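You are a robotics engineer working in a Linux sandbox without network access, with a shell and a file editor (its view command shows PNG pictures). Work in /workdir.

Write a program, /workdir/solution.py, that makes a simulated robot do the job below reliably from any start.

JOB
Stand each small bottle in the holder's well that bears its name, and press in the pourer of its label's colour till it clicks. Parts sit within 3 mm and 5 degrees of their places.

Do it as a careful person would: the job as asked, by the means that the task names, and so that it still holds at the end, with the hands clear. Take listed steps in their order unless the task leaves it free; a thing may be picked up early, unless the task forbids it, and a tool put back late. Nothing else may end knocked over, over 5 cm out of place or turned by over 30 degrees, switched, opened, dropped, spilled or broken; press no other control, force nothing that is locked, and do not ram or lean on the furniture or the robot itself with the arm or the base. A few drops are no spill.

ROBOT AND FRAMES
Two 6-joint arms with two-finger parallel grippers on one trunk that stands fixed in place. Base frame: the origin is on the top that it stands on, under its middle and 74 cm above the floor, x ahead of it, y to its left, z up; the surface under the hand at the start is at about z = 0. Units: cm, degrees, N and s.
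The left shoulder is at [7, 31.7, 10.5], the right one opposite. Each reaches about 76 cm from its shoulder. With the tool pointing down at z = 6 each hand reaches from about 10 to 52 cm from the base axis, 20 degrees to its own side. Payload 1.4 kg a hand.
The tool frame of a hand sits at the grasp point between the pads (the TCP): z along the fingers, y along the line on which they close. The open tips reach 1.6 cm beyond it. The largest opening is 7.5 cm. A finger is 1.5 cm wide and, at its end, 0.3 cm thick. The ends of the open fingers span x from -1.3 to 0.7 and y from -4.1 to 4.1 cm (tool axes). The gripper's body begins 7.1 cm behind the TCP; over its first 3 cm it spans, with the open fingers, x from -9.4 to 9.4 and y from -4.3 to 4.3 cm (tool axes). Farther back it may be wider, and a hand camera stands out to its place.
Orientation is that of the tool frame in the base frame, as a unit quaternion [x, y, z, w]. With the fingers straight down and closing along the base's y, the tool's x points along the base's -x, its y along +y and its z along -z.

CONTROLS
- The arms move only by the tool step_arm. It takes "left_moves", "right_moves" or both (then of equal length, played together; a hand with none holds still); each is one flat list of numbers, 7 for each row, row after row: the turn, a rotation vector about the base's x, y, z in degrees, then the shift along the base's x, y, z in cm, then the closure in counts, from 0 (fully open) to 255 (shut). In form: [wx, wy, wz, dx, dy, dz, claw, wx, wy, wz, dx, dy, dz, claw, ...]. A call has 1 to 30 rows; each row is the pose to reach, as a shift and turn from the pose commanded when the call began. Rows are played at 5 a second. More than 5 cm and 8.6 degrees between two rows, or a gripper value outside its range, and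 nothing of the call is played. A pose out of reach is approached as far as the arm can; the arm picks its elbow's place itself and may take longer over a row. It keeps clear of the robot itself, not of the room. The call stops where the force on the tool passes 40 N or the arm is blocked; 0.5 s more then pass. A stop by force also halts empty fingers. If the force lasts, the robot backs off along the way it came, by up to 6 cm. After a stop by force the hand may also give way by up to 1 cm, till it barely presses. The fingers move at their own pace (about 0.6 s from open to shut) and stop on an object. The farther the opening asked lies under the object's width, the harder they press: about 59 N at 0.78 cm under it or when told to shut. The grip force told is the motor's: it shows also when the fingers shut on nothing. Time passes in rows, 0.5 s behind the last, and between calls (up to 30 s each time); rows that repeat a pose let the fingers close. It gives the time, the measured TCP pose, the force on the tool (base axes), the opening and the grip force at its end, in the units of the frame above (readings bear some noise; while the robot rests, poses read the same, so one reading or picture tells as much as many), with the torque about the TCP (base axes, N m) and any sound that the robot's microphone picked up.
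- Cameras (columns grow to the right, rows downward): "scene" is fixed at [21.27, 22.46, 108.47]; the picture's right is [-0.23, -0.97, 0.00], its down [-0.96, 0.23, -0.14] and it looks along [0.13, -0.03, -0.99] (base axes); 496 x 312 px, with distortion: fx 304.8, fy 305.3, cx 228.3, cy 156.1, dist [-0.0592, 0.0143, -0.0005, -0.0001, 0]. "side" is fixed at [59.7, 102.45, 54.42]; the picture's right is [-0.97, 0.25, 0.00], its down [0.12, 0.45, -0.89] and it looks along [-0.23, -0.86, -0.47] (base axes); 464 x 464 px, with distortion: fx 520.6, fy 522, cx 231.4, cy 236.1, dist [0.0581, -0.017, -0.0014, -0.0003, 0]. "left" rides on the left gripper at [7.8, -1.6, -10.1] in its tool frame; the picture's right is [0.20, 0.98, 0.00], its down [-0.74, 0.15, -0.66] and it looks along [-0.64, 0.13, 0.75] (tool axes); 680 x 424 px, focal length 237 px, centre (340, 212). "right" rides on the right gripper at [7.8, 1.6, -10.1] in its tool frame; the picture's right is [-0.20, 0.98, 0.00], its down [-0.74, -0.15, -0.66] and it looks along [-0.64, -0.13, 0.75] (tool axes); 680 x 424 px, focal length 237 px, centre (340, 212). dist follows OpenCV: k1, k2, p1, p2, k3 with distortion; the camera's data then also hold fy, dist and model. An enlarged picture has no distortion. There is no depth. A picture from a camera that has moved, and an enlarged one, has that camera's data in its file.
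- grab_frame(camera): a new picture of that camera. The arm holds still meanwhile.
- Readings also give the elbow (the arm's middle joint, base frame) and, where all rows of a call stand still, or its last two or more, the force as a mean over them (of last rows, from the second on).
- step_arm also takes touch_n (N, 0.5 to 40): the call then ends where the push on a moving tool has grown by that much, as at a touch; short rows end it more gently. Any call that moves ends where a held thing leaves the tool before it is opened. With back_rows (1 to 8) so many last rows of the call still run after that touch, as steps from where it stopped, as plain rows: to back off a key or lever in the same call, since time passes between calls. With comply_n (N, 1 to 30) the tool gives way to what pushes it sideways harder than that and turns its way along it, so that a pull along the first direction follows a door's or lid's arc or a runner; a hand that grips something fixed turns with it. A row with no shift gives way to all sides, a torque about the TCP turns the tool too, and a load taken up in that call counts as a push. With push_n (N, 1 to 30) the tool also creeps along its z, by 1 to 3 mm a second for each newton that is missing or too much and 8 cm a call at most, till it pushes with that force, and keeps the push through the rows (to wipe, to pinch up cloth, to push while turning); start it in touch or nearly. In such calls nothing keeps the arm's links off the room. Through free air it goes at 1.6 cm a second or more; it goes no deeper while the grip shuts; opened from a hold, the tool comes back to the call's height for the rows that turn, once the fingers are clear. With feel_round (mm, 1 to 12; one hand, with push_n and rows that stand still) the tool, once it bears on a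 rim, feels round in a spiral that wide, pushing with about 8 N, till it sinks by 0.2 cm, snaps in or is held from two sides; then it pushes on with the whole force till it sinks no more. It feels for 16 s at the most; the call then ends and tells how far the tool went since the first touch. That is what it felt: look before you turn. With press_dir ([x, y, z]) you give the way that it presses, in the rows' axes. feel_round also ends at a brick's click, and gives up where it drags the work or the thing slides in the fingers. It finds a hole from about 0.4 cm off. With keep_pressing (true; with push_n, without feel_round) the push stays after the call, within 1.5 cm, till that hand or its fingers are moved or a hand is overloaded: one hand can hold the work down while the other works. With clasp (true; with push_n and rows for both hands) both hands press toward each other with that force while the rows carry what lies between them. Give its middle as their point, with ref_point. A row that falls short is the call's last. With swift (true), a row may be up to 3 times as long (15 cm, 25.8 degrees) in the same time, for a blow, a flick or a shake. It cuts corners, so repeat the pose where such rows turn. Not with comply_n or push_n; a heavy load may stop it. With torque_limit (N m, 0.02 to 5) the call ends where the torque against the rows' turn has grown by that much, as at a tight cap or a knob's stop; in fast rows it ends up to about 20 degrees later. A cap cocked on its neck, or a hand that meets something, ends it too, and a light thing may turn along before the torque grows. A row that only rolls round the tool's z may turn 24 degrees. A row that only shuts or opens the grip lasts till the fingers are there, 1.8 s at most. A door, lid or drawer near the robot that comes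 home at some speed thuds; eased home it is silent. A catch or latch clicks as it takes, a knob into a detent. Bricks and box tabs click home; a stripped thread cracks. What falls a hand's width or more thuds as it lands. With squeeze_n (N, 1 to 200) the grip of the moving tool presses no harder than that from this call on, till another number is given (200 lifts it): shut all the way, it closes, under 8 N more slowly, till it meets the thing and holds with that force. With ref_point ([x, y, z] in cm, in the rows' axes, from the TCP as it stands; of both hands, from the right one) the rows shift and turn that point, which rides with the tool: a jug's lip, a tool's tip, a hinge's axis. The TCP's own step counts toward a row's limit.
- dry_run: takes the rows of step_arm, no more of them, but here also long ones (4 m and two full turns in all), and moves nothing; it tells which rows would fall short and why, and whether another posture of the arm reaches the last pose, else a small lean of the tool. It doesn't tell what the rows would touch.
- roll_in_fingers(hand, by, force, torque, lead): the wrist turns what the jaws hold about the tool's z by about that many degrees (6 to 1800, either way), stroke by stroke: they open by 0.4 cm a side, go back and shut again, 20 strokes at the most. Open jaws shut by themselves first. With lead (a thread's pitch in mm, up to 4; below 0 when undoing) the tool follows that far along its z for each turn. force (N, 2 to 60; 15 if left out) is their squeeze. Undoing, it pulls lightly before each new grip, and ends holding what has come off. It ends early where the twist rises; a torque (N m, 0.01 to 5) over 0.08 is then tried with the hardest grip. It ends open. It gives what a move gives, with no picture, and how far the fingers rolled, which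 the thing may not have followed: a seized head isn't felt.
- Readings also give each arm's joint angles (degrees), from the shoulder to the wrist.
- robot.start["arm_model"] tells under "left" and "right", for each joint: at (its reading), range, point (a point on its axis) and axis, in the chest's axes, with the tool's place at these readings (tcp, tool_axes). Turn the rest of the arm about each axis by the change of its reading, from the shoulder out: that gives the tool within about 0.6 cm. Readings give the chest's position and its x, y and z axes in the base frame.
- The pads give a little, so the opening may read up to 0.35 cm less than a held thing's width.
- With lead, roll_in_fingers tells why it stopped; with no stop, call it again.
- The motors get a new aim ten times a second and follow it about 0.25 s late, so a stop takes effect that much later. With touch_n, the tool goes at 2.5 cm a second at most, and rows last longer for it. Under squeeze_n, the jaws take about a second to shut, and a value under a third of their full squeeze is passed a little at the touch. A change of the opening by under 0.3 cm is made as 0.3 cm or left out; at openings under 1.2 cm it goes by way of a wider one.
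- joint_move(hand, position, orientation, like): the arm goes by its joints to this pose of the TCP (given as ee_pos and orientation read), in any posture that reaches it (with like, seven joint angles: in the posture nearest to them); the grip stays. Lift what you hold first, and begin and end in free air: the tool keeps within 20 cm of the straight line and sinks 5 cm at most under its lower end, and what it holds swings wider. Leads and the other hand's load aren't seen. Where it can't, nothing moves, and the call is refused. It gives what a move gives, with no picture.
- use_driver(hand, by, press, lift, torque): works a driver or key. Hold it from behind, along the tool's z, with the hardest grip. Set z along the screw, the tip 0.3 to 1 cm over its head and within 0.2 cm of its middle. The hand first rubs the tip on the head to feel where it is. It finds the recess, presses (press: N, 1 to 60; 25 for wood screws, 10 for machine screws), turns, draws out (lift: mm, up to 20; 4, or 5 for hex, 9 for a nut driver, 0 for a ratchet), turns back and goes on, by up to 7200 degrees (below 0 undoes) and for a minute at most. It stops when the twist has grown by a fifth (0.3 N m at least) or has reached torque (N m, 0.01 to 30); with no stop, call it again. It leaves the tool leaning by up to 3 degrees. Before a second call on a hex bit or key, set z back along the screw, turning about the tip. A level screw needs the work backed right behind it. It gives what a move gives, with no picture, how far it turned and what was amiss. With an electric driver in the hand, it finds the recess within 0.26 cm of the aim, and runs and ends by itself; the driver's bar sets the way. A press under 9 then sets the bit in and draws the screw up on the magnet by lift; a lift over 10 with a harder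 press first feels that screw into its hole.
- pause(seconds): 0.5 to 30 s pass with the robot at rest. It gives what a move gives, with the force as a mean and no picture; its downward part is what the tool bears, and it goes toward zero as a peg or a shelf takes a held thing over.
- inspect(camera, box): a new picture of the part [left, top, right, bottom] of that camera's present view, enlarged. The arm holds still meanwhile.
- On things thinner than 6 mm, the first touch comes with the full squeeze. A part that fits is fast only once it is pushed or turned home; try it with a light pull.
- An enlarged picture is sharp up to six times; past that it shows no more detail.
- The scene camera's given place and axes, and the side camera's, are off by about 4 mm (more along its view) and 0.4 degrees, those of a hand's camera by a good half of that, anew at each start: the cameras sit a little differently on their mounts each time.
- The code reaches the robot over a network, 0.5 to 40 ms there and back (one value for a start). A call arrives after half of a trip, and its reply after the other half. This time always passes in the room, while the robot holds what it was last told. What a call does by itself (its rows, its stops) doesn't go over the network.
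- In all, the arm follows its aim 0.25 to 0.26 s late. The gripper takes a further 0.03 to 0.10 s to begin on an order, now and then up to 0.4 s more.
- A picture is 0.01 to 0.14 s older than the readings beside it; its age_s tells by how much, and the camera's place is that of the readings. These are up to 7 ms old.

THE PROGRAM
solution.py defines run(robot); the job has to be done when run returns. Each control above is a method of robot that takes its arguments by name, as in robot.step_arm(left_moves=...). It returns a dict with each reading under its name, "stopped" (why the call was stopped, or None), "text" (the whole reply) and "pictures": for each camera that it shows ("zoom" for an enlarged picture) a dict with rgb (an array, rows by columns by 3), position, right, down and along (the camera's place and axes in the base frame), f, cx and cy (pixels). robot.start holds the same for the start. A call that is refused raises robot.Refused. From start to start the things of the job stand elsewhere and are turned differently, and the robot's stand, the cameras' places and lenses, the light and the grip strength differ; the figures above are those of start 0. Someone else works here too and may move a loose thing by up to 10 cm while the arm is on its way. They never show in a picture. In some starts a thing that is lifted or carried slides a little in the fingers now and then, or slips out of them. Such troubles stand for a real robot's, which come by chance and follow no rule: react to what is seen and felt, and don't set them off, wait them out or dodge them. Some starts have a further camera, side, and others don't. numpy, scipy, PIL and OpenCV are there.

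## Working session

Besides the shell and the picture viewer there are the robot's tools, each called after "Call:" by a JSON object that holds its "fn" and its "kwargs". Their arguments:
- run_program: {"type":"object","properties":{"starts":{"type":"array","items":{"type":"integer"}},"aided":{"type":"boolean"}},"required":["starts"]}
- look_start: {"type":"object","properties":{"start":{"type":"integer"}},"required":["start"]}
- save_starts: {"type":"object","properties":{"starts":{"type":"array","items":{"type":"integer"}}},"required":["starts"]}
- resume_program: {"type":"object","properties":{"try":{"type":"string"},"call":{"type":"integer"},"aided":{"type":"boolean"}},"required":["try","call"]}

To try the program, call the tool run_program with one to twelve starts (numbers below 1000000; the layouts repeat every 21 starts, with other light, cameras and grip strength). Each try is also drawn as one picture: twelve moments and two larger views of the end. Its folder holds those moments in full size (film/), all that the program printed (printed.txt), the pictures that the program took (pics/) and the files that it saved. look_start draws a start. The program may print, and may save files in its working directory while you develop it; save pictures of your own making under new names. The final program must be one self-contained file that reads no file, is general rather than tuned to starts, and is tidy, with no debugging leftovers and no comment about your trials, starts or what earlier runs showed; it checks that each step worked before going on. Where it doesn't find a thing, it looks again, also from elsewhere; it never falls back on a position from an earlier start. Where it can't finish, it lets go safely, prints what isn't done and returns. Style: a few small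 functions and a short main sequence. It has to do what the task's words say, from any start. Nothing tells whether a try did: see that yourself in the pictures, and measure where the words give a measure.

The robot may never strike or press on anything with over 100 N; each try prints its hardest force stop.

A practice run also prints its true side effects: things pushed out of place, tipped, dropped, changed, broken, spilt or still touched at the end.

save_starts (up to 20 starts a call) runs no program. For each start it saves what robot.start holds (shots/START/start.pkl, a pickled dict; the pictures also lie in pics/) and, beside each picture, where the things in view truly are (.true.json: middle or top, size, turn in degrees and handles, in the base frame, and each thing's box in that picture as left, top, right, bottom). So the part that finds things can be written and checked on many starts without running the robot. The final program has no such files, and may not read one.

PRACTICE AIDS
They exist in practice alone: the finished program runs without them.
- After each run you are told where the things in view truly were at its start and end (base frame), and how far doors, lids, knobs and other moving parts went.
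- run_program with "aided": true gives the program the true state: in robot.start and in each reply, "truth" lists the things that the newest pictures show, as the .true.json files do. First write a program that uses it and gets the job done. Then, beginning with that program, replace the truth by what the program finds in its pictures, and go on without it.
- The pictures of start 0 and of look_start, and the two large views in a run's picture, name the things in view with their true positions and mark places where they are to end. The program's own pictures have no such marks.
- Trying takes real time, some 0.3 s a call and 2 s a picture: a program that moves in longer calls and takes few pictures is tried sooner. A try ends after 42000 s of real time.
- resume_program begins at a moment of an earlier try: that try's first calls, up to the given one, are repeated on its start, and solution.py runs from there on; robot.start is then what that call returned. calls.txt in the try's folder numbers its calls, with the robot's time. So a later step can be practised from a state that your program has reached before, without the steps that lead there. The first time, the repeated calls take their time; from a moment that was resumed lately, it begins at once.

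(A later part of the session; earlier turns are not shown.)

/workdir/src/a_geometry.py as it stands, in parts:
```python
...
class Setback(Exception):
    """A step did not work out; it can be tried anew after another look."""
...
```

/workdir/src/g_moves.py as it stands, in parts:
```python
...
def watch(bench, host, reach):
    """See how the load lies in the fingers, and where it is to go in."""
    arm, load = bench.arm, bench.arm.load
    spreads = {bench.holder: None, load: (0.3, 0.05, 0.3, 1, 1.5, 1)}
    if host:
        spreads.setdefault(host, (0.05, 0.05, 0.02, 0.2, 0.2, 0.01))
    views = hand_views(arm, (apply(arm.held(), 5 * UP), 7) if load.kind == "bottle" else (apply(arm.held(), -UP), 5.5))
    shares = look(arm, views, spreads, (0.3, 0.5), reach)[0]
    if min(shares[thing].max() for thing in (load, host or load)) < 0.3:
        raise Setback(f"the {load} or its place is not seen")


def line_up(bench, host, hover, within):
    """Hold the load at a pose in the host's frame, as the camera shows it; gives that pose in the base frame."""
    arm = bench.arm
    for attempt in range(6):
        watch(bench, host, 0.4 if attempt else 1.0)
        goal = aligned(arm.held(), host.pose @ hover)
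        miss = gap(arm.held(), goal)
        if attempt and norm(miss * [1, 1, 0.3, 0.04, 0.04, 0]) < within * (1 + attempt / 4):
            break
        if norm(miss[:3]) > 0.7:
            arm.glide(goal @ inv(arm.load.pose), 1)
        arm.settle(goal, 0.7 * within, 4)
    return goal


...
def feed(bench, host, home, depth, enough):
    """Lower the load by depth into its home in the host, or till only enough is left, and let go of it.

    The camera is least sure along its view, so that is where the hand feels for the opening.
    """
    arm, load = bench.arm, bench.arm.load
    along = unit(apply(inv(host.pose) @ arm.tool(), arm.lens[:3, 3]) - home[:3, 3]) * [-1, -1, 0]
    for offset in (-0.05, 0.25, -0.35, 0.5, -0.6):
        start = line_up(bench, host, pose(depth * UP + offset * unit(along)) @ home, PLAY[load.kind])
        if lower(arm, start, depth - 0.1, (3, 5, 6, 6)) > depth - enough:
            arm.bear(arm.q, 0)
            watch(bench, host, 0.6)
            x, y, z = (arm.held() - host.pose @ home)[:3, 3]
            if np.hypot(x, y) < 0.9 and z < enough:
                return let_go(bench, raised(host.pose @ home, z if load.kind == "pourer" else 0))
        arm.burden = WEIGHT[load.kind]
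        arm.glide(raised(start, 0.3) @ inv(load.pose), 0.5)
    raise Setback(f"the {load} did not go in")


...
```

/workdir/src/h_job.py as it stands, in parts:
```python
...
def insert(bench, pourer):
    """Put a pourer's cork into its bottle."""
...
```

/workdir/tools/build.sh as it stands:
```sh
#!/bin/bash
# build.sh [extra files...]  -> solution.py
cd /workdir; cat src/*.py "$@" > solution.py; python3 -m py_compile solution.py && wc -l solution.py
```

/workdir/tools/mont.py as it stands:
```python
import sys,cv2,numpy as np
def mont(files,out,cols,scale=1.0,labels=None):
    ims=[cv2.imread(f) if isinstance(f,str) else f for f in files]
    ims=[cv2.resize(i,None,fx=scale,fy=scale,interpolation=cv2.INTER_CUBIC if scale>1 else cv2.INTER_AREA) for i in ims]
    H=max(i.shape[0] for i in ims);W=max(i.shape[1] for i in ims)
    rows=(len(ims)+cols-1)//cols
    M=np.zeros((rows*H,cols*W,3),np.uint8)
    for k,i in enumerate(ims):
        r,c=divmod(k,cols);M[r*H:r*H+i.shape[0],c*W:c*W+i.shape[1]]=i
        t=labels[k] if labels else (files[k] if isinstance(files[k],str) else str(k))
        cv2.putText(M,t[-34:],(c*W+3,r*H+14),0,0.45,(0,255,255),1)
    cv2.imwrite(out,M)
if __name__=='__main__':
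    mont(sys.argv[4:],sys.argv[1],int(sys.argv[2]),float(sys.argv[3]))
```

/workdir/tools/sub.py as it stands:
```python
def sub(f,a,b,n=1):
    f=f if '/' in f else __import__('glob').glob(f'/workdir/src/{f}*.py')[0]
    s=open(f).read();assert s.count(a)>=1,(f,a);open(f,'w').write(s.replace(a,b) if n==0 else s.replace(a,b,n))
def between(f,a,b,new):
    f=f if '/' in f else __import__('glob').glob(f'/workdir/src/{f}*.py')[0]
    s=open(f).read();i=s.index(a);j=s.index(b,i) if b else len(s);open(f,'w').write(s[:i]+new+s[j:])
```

View /workdir/v/m.jpg

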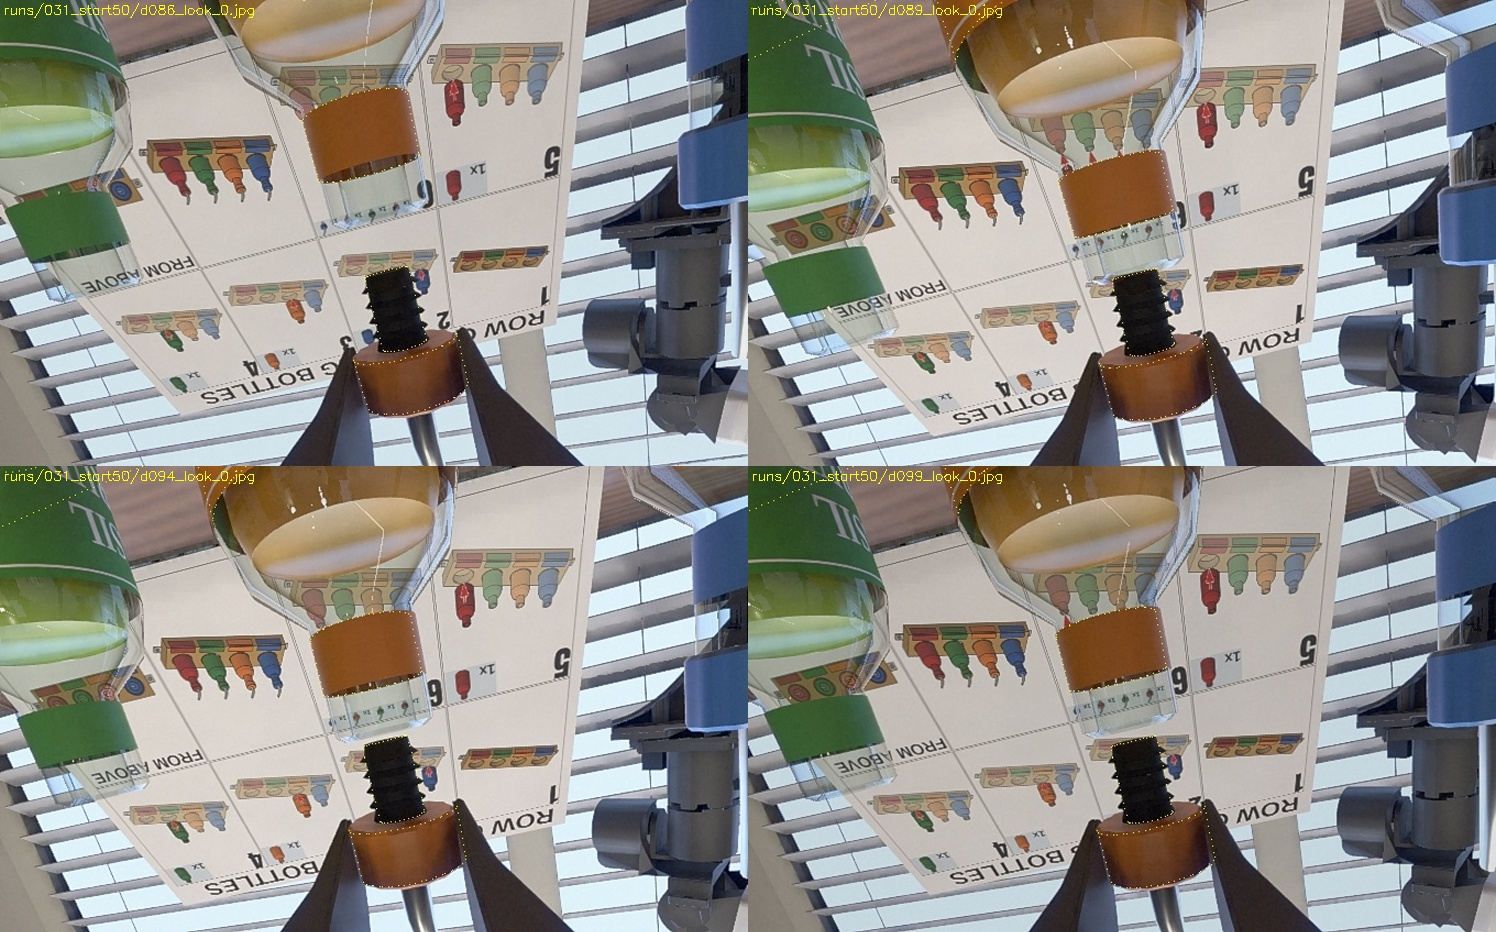

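```bash
cd /workdir; cat > /tmp/e.py <<'E'
import sys;sys.path.insert(0,'tools')
from sub import *
sub('g','''    """See how the load lies in the fingers, and where it is to go in."""
    arm, load = bench.arm, bench.arm.load
''','''    """See how the load lies in the fingers, and where it is to go in; tells whether both were seen."""
    arm, load, before = bench.arm, bench.arm.load, bench.arm.load.pose
''')
sub('g','''    if min(shares[thing].max() for thing in (load, host or load)) < 0.3:
        raise Setback(f"the {load} or its place is not seen")
''','''    if shares[load].max() < 0.3:
        load.pose = before
    return min(shares[thing].max() for thing in (load, host or load)) >= 0.3
''')
sub('g','''        watch(bench, host, 0.4 if attempt else 1.0)
''','''        if not watch(bench, host, 0.4 if attempt else 1.0) and not watch(bench, host, 1.5):
            raise Setback(f"the {arm.load} or its place is not seen")
''')
sub('g','(-0.05, 0.25, -0.35, 0.5, -0.6)','(-0.05, 0.25, -0.35, 0.5, -0.6, -0.85)')
E
python3 /tmp/e.py; tools/build.sh exp/dev.py exp/trace.py; rm -rf runs/028_* runs/029_* runs/030_*
```

```text
1531 solution.py
```

Call:
{"fn": "run_program", "kwargs": {"starts": [42,43,49,54,55,56,57,58,59,60,61,46], "aided": true}}

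```text
start 42: the program ran to its end; ended at 1261 s after 896 calls; force stops 0; side effects: none; picture: runs/032_start42/film.png
truly, at the start (base frame, cm): spiced rum bottle middle [64.8, 38.5, 5.9], turned -44.0 degrees; peach syrup bottle middle [23.2, 47.2, 5.9], turned 101.0 degrees; basil syrup bottle middle [15.1, -2.6, 5.9], turned 103.0 degrees; cacao syrup bottle middle [36.1, 12.8, 5.9], turned -69.0 degrees; blue pourer middle [47.0, 20.4, 1.5], turned 143.0 degrees; orange pourer middle [57.6, 44.7, 1.5], turned 96.0 degrees; green pourer middle [53.9, 42.4, 1.4], turned -153.0 degrees; red pourer middle [44.9, 26.0, 1.5], turned -15.0 degrees; pourer block middle [24.0, 32.5, 1.4], turned -135.0 degrees; leaflet middle [56.0, 5.7, 13.3], turned -138.0 degrees
truly, at the end (base frame, cm): spiced rum bottle middle [42.0, 32.7, 6.9], turned -55.0 degrees; peach syrup bottle middle [35.9, 26.7, 6.9], turned 75.0 degrees; basil syrup bottle middle [29.9, 20.8, 6.9], turned -166.0 degrees; cacao syrup bottle middle [23.9, 14.8, 6.9], turned -130.0 degrees; blue pourer middle [42.0, 32.7, 14.8], turned 24.0 degrees; orange pourer middle [36.0, 26.7, 14.8], turned 8.0 degrees; green pourer middle [29.9, 20.7, 14.8], turned -45.0 degrees; red pourer middle [23.9, 14.7, 14.8], turned -79.0 degrees; pourer block middle [24.0, 32.5, 1.4], turned -135.0 degrees; leaflet middle [56.0, 5.7, 13.3], turned -138.0 degrees
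Setback: the blue pourer is not where it was.

start 43: the program ran to its end; ended at 886 s after 653 calls; force stops 0; side effects: none; picture: runs/032_start43/film.png
truly, at the start (base frame, cm): spiced rum bottle middle [26.5, 12.8, 5.9], turned 95.0 degrees; peach syrup bottle middle [12.1, 6.2, 5.9], turned -68.0 degrees; basil syrup bottle middle [51.5, -9.6, 5.9], turned 152.0 degrees; cacao syrup bottle middle [43.7, -48.4, 5.9], turned 134.0 degrees; blue pourer middle [42.3, -20.3, 5.0], turned 15.0 degrees; orange pourer middle [33.9, 0.8, 1.5], turned 157.0 degrees; green pourer middle [54.5, -47.6, 1.5], turned -156.0 degrees; red pourer middle [34.0, -45.0, 1.5], turned 95.0 degrees; pourer block middle [31.1, -25.5, 1.4], turned -45.0 degrees; leaflet middle [64.2, 0.0, 13.3], turned -43.0 degrees
truly, at the end (base frame, cm): spiced rum bottle middle [31.0, -7.6, 6.9], turned 44.0 degrees; peach syrup bottle middle [36.9, -13.6, 6.9], turned -158.0 degrees; basil syrup bottle middle [42.9, -19.6, 6.9], turned 140.0 degrees; cacao syrup bottle middle [48.9, -25.6, 6.9], turned 151.0 degrees; blue pourer middle [31.0, -7.6, 14.8], turned 12.0 degrees; orange pourer middle [37.0, -13.6, 14.8], turned 28.0 degrees; green pourer middle [42.9, -19.6, 14.8], turned 24.0 degrees; red pourer middle [49.0, -25.6, 14.8], turned 9.0 degrees; pourer block middle [31.1, -25.5, 1.4], turned -45.0 degrees; leaflet middle [64.2, 0.0, 13.3], turned -43.0 degrees
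Setback: the blue pourer has moved.

start 49: the program ran to its end; ended at 992 s after 726 calls; force stops 0; side effects: none; picture: runs/032_start49/film.png
truly, at the start (base frame, cm): spiced rum bottle middle [12.1, 15.8, 5.9], turned -7.0 degrees; peach syrup bottle middle [29.0, 10.7, 5.9], turned 53.0 degrees; basil syrup bottle middle [55.6, -39.1, 5.9], turned -149.0 degrees; cacao syrup bottle middle [52.4, -12.1, 5.9], turned 31.0 degrees; blue pourer middle [41.7, -30.6, 1.5], turned -84.0 degrees; orange pourer middle [28.9, -17.0, 1.5], turned -146.0 degrees; green pourer middle [33.7, 0.0, 1.5], turned -175.0 degrees; red pourer middle [19.8, -28.9, 1.5], turned -117.0 degrees; pourer block middle [24.0, -18.4, 1.4], turned -45.0 degrees; leaflet middle [50.0, 13.3, 13.3], turned -44.0 degrees
truly, at the end (base frame, cm): spiced rum bottle middle [23.9, -0.6, 6.9], turned -46.0 degrees; peach syrup bottle middle [30.0, -6.6, 6.9], turned 0.0 degrees; basil syrup bottle middle [35.9, -12.5, 6.9], turned 178.0 degrees; cacao syrup bottle middle [41.8, -18.6, 6.9], turned -13.0 degrees; blue pourer middle [23.9, -0.5, 14.8], turned 60.0 degrees; orange pourer middle [30.0, -6.5, 14.8], turned 99.0 degrees; green pourer middle [35.9, -12.5, 14.8], turned 60.0 degrees; red pourer middle [41.9, -18.6, 14.8], turned 5.0 degrees; pourer block middle [24.0, -18.4, 1.4], turned -45.0 degrees; leaflet middle [50.0, 13.3, 13.3], turned -44.0 degrees
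Setback: the arm was stopped: stopped in row 9 (right hand): the held thing left the tool; the commanded pose is now the measured one.
Setback: the arm was stopped: stopped in row 8 (right hand): the held thing left the tool; the commanded pose is now the measured one.

start 54: the program ran to its end; ended at 1071 s after 768 calls; force stops 0; side effects: none; picture: runs/032_start54/film.png
truly, at the start (base frame, cm): spiced rum bottle middle [11.8, 3.4, 5.9], turned 132.0 degrees; peach syrup bottle middle [27.0, 14.9, 5.9], turned 109.0 degrees; basil syrup bottle middle [33.6, 5.8, 5.9], turned 129.0 degrees; cacao syrup bottle middle [33.0, -31.6, 5.9], turned -174.0 degrees; blue pourer middle [35.6, -12.0, 5.0], turned 163.0 degrees; orange pourer middle [48.2, -16.2, 1.5], turned 31.0 degrees; green pourer middle [49.7, -30.3, 1.5], turned 130.0 degrees; red pourer middle [11.1, -7.5, 1.5], turned 128.0 degrees; pourer block middle [24.0, -18.4, 1.4], turned -45.0 degrees; leaflet middle [57.5, 6.5, 13.3], turned -54.0 degrees
truly, at the end (base frame, cm): spiced rum bottle middle [23.9, -0.6, 6.9], turned 80.0 degrees; peach syrup bottle middle [29.9, -6.6, 6.9], turned 104.0 degrees; basil syrup bottle middle [35.9, -12.6, 6.9], turned 52.0 degrees; cacao syrup bottle middle [41.9, -18.5, 6.9], turned 175.0 degrees; blue pourer middle [23.9, -0.5, 14.8], turned 75.0 degrees; orange pourer middle [29.9, -6.6, 14.8], turned 93.0 degrees; green pourer middle [35.9, -12.5, 14.8], turned 41.0 degrees; red pourer middle [41.9, -18.5, 14.8], turned 122.0 degrees; pourer block middle [24.0, -18.4, 1.4], turned -45.0 degrees; leaflet middle [57.5, 6.5, 13.3], turned -54.0 degrees
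Setback: the orange pourer is not where it was.
Setback: the arm was stopped: stopped in row 11 (right hand): the held thing left the tool; the commanded pose is now the measured one.
Setback: the arm was stopped: stopped in row 9 (right hand): the held thing left the tool; the commanded pose is now the measured one.

start 55: the program ran to its end; ended at 800 s after 620 calls; force stops 0; side effects: none; picture: runs/032_start55/film.png
truly, at the start (base frame, cm): spiced rum bottle middle [15.4, 10.7, 5.9], turned -142.0 degrees; peach syrup bottle middle [33.9, -1.6, 5.9], turned -90.0 degrees; basil syrup bottle middle [57.7, -32.3, 5.9], turned 91.0 degrees; cacao syrup bottle middle [16.7, -36.7, 5.9], turned 74.0 degrees; blue pourer middle [42.5, -13.0, 1.5], turned -101.0 degrees; orange pourer middle [14.5, -9.6, 1.5], turned 44.0 degrees; green pourer middle [34.6, -38.8, 1.5], turned -170.0 degrees; red pourer middle [25.0, 8.9, 1.5], turned -47.0 degrees; pourer block middle [20.5, -21.9, 1.4], turned -45.0 degrees; leaflet middle [54.3, 3.9, 13.3], turned -47.0 degrees
truly, at the end (base frame, cm): spiced rum bottle middle [20.4, -4.1, 6.9], turned -153.0 degrees; peach syrup bottle middle [26.4, -10.1, 6.9], turned -152.0 degrees; basil syrup bottle middle [32.3, -16.0, 6.9], turned 67.0 degrees; cacao syrup bottle middle [38.4, -22.1, 6.9], turned 133.0 degrees; blue pourer middle [20.4, -4.0, 14.8], turned 15.0 degrees; orange pourer middle [26.4, -10.1, 14.8], turned 23.0 degrees; green pourer middle [32.3, -16.0, 14.8], turned 107.0 degrees; red pourer middle [38.4, -22.1, 14.8], turned -6.0 degrees; pourer block middle [20.5, -21.9, 1.4], turned -45.0 degrees; leaflet middle [54.3, 3.9, 13.3], turned -47.0 degrees

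start 56: the program ran to its end; ended at 11 s after 13 calls; force stops 0; side effects: none; picture: runs/032_start56/film.png
truly, at the start (base frame, cm): spiced rum bottle middle [17.6, 4.6, 5.9], turned 28.0 degrees; peach syrup bottle middle [20.6, -8.7, 5.9], turned 40.0 degrees; basil syrup bottle middle [24.4, -38.6, 5.9], turned 151.0 degrees; cacao syrup bottle middle [60.3, -46.9, 5.9], turned -70.0 degrees; blue pourer middle [39.0, -1.7, 1.5], turned 41.0 degrees; orange pourer middle [36.6, -24.9, 1.5], turned -146.0 degrees; green pourer middle [60.7, -30.1, 1.5], turned 141.0 degrees; red pourer middle [48.2, -12.6, 1.5], turned 62.0 degrees; pourer block middle [31.1, -25.5, 1.4], turned -45.0 degrees; leaflet middle [53.5, 6.8, 13.3], turned -52.0 degrees
truly, at the end (base frame, cm): spiced rum bottle middle [17.6, 4.6, 5.9], turned 28.0 degrees; peach syrup bottle middle [20.6, -8.7, 5.9], turned 40.0 degrees; basil syrup bottle middle [24.4, -38.6, 5.9], turned 151.0 degrees; cacao syrup bottle middle [60.3, -46.9, 5.9], turned -70.0 degrees; blue pourer middle [39.0, -1.7, 1.5], turned 41.0 degrees; orange pourer middle [36.6, -24.9, 1.5], turned -146.0 degrees; green pourer middle [60.7, -30.1, 1.5], turned 141.0 degrees; red pourer middle [48.2, -12.6, 1.5], turned 62.0 degrees; pourer block middle [31.1, -25.5, 1.4], turned -45.0 degrees; leaflet middle [53.5, 6.8, 13.3], turned -52.0 degrees
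Stopped: the holder with its four names was not found.
Not done: the blue bottle is not in its well.
Not done: the blue pourer has not clicked into its bottle.
Not done: the orange bottle is not in its well.
Not done: the orange pourer has not clicked into its bottle.
Not done: the green bottle is not in its well.
Not done: the green pourer has not clicked into its bottle.
Not done: the red bottle is not in its well.
Not done: the red pourer has not clicked into its bottle.

start 57: the program ran to its end; ended at 9 s after 7 calls; force stops 0; side effects: none; picture: runs/032_start57/film.png
truly, at the start (base frame, cm): spiced rum bottle middle [31.5, 5.8, 5.9], turned 54.0 degrees; peach syrup bottle middle [17.0, -13.3, 5.9], turned 1.0 degrees; basil syrup bottle middle [42.4, -36.7, 5.9], turned 92.0 degrees; cacao syrup bottle middle [52.5, -46.7, 5.9], turned -160.0 degrees; blue pourer middle [51.0, -14.9, 1.5], turned -99.0 degrees; orange pourer middle [14.5, 1.7, 1.5], turned -179.0 degrees; green pourer middle [15.5, -21.9, 1.5], turned 44.0 degrees; red pourer middle [38.1, -1.1, 1.5], turned -162.0 degrees; pourer block middle [31.1, -25.5, 1.4], turned -45.0 degrees; leaflet middle [57.2, 3.2, 13.3], turned -43.0 degrees
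truly, at the end (base frame, cm): spiced rum bottle middle [31.5, 5.8, 5.9], turned 54.0 degrees; peach syrup bottle middle [17.0, -13.3, 5.9], turned 1.0 degrees; basil syrup bottle middle [42.4, -36.7, 5.9], turned 92.0 degrees; cacao syrup bottle middle [52.5, -46.7, 5.9], turned -160.0 degrees; blue pourer middle [51.0, -14.9, 1.5], turned -99.0 degrees; orange pourer middle [14.5, 1.7, 1.5], turned -179.0 degrees; green pourer middle [15.5, -21.9, 1.5], turned 44.0 degrees; red pourer middle [38.1, -1.1, 1.5], turned -162.0 degrees; pourer block middle [31.1, -25.5, 1.4], turned -45.0 degrees; leaflet middle [57.2, 3.2, 13.3], turned -43.0 degrees
Stopped: the hand camera does not show the holder.
Not done: the blue bottle is not in its well.
Not done: the blue pourer has not clicked into its bottle.
Not done: the orange bottle is not in its well.
Not done: the orange pourer has not clicked into its bottle.
Not done: the green bottle is not in its well.
Not done: the green pourer has not clicked into its bottle.
Not done: the red bottle is not in its well.
Not done: the red pourer has not clicked into its bottle.

start 58: the program ran to its end; ended at 935 s after 769 calls; force stops 0; side effects: none; picture: runs/032_start58/film.png
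truly, at the start (base frame, cm): spiced rum bottle middle [32.5, 4.7, 5.9], turned 33.0 degrees; peach syrup bottle middle [9.7, -10.0, 5.9], turned -39.0 degrees; basil syrup bottle middle [51.6, -12.0, 5.9], turned 25.0 degrees; cacao syrup bottle middle [48.2, -35.7, 5.9], turned -74.0 degrees; blue pourer middle [45.5, -5.6, 1.5], turned -20.0 degrees; orange pourer middle [18.9, 10.0, 1.5], turned 113.0 degrees; green pourer middle [32.4, -27.0, 4.8], turned -147.0 degrees; red pourer middle [38.6, -15.1, 3.0], turned 47.0 degrees; pourer block middle [30.1, -25.8, 1.4], turned -27.0 degrees; leaflet middle [53.7, 11.1, 13.3], turned -42.0 degrees
truly, at the end (base frame, cm): spiced rum bottle middle [27.4, -4.1, 6.9], turned 34.0 degrees; peach syrup bottle middle [33.4, -10.1, 6.9], turned -114.0 degrees; basil syrup bottle middle [39.3, -16.1, 6.9], turned -9.0 degrees; cacao syrup bottle middle [45.4, -22.0, 6.9], turned -76.0 degrees; blue pourer middle [27.4, -4.1, 14.8], turned 63.0 degrees; orange pourer middle [33.4, -10.1, 14.8], turned 97.0 degrees; green pourer middle [39.3, -16.1, 14.8], turned -109.0 degrees; red pourer middle [45.4, -22.0, 14.8], turned 52.0 degrees; pourer block middle [30.1, -25.8, 1.4], turned -27.0 degrees; leaflet middle [53.7, 11.1, 13.3], turned -42.0 degrees

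start 59: the program ran to its end; ended at 841 s after 623 calls; force stops 0; side effects: none; picture: runs/032_start59/film.png
truly, at the start (base frame, cm): spiced rum bottle middle [20.0, -1.3, 5.9], turned 82.0 degrees; peach syrup bottle middle [18.3, -35.2, 5.9], turned 109.0 degrees; basil syrup bottle middle [49.2, -16.6, 5.9], turned 60.0 degrees; cacao syrup bottle middle [57.2, -40.7, 5.9], turned 60.0 degrees; blue pourer middle [38.6, -47.7, 1.5], turned -151.0 degrees; orange pourer middle [39.6, -22.5, 5.0], turned -79.0 degrees; green pourer middle [34.7, -6.8, 1.5], turned 153.0 degrees; red pourer middle [33.1, -17.2, 5.0], turned 163.0 degrees; leaflet middle [63.2, -2.8, 13.3], turned -49.0 degrees; pourer block middle [27.6, -29.0, 1.4], turned -45.0 degrees
truly, at the end (base frame, cm): spiced rum bottle middle [27.4, -11.2, 6.9], turned 64.0 degrees; peach syrup bottle middle [33.3, -17.1, 6.9], turned 160.0 degrees; basil syrup bottle middle [39.4, -23.2, 6.9], turned 20.0 degrees; cacao syrup bottle middle [45.4, -29.2, 6.9], turned 61.0 degrees; blue pourer middle [27.4, -11.2, 14.8], turned 37.0 degrees; orange pourer middle [33.4, -17.1, 14.8], turned -7.0 degrees; green pourer middle [39.4, -23.2, 14.8], turned 16.0 degrees; red pourer middle [45.4, -29.2, 14.8], turned 6.0 degrees; pourer block middle [27.6, -29.0, 1.4], turned -45.0 degrees; leaflet middle [63.2, -2.8, 13.3], turned -49.0 degrees

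start 60: the program ran to its end; ended at 1368 s after 1071 calls; force stops 0; side effects: none; picture: runs/032_start60/film.png
truly, at the start (base frame, cm): spiced rum bottle middle [72.9, 29.0, 5.9], turned -26.0 degrees; peach syrup bottle middle [45.9, 37.1, 5.9], turned -69.0 degrees; basil syrup bottle middle [24.4, -4.6, 5.9], turned -151.0 degrees; cacao syrup bottle middle [16.0, 2.0, 5.9], turned -17.0 degrees; blue pourer middle [48.1, 8.3, 1.5], turned -170.0 degrees; orange pourer middle [28.5, 37.0, 1.5], turned 160.0 degrees; green pourer middle [28.1, 15.6, 1.5], turned 109.0 degrees; red pourer middle [38.4, 0.7, 1.5], turned -177.0 degrees; pourer block middle [31.1, 25.5, 1.4], turned -135.0 degrees; leaflet middle [60.2, -2.4, 13.3], turned -134.0 degrees
truly, at the end (base frame, cm): spiced rum bottle middle [49.0, 25.6, 6.9], turned -7.0 degrees; peach syrup bottle middle [43.0, 19.6, 6.9], turned -41.0 degrees; basil syrup bottle middle [36.9, 13.6, 6.9], turned -44.0 degrees; cacao syrup bottle middle [30.9, 7.6, 6.9], turned -49.0 degrees; blue pourer middle [49.0, 25.7, 14.8], turned 108.0 degrees; orange pourer middle [43.0, 19.6, 14.8], turned 16.0 degrees; green pourer middle [37.0, 13.6, 14.8], turned 6.0 degrees; red pourer middle [30.9, 7.6, 14.8], turned -51.0 degrees; pourer block middle [31.1, 25.5, 1.4], turned -135.0 degrees; leaflet middle [60.2, -2.4, 13.3], turned -134.0 degrees
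Setback: the arm was stopped: stopped in row 8 (left hand): the held thing left the tool; the commanded pose is now the measured one.
Setback: the fingers missed the red pourer.
Setback: the arm was stopped: stopped in row 8 (left hand): the held thing left the tool; the commanded pose is now the measured one.
Setback: the arm was stopped: stopped in row 13 (left hand): the held thing left the tool; the commanded pose is now the measured one.
Setback: the arm was stopped: stopped in row 7 (left hand): the held thing left the tool; the commanded pose is now the measured one.

start 61: the program ran to its end; ended at 952 s after 683 calls; force stops 0; side effects: none; picture: runs/032_start61/film.png
truly, at the start (base frame, cm): spiced rum bottle middle [28.0, 12.0, 5.9], turned 135.0 degrees; peach syrup bottle middle [35.3, 3.8, 5.9], turned 42.0 degrees; basil syrup bottle middle [40.1, -4.6, 5.9], turned -82.0 degrees; cacao syrup bottle middle [70.0, -15.4, 5.9], turned 144.0 degrees; blue pourer middle [52.2, -54.4, 1.5], turned 24.0 degrees; orange pourer middle [39.4, -49.8, 1.5], turned -112.0 degrees; green pourer middle [21.7, 3.7, 1.5], turned 112.0 degrees; red pourer middle [16.8, -17.5, 1.5], turned -68.0 degrees; pourer block middle [31.1, -25.5, 1.4], turned -45.0 degrees; leaflet middle [53.4, 11.6, 13.3], turned -37.0 degrees
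truly, at the end (base frame, cm): spiced rum bottle middle [31.0, -7.6, 6.9], turned 115.0 degrees; peach syrup bottle middle [37.0, -13.6, 6.9], turned 18.0 degrees; basil syrup bottle middle [42.9, -19.6, 6.9], turned -142.0 degrees; cacao syrup bottle middle [48.9, -25.6, 6.9], turned 165.0 degrees; blue pourer middle [31.0, -7.6, 14.8], turned 44.0 degrees; orange pourer middle [37.0, -13.5, 14.8], turned 69.0 degrees; green pourer middle [42.9, -19.6, 14.8], turned 28.0 degrees; red pourer middle [48.9, -25.6, 14.8], turned 45.0 degrees; pourer block middle [31.1, -25.5, 1.4], turned -45.0 degrees; leaflet middle [53.4, 11.6, 13.3], turned -37.0 degrees
Setback: no free way was found.

start 46: the simulator could not run this start; take another
```

```bash
cd /workdir; ls runs/032_start56/pics runs/032_start57/pics; cat runs/032_start57/log.txt | cut -c1-200; python3 tools/mont.py v/m.jpg 3 1 runs/032_start56/pics/000_scene.png $(ls runs/032_start56/pics/*.png | grep -v /000_ | head -5) runs/032_start57/pics/000_scene.png $(ls runs/032_start57/pics/*.png | grep -v /000_ | head -5)
```

```text
runs/032_start56/pics:
000_left.json
000_left.png
000_right.json
000_right.png
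000_scene.json
000_scene.png
000_side.json
000_side.png
004_scene.json
004_scene.png
005_zoom.json
005_zoom.png
006_zoom.json
006_zoom.png
008_scene.json
008_scene.png
009_zoom.json
009_zoom.png
010_zoom.json
010_zoom.png
012_scene.json
012_scene.png
013_zoom.json
013_zoom.png
014_zoom.json
014_zoom.png

runs/032_start57/pics:
000_left.json
000_left.png
000_right.json
000_right.png
000_scene.json
000_scene.png
000_side.json
000_side.png
004_scene.json
004_scene.png
005_zoom.json
005_zoom.png
006_zoom.json
006_zoom.png
008_left.json
008_left.png
1 t=2.4 n9 held [39.62 29.39 23.89] aim-q [-0.2  -1.14 -0.48 -1.34  0.45 -0.8 ] F [-0.3 -0.5 -1.6] op 7.5 
2 t=5.2 n11 held [17.77 19.75 24.02] aim-q [-0.58  0.29  0.07  0.84  0.77  0.43] F [1.4 0.2 0.9] op 7.5 
>> calibrate ('blue', 'orange', 'green', 'red') holder
6 t=8.6 n12 held [31.13 -4.71 21.65] aim-q [-0.33  0.99 -1.37 -1.1   0.33 -0.07] F [ 0.1  1.8 -1.1] op 7.5 
 look d000 hand [-0.53  0.5  -0.7   0.27 -0.44 -0.09] | h 6.2 
 look d001 hand [-0.04  0.01  0.01  0.02 -0.06  0.02] | h 6.3 
!! calibrate the hand camera does not show the holder
== end 7s 7 calls
```

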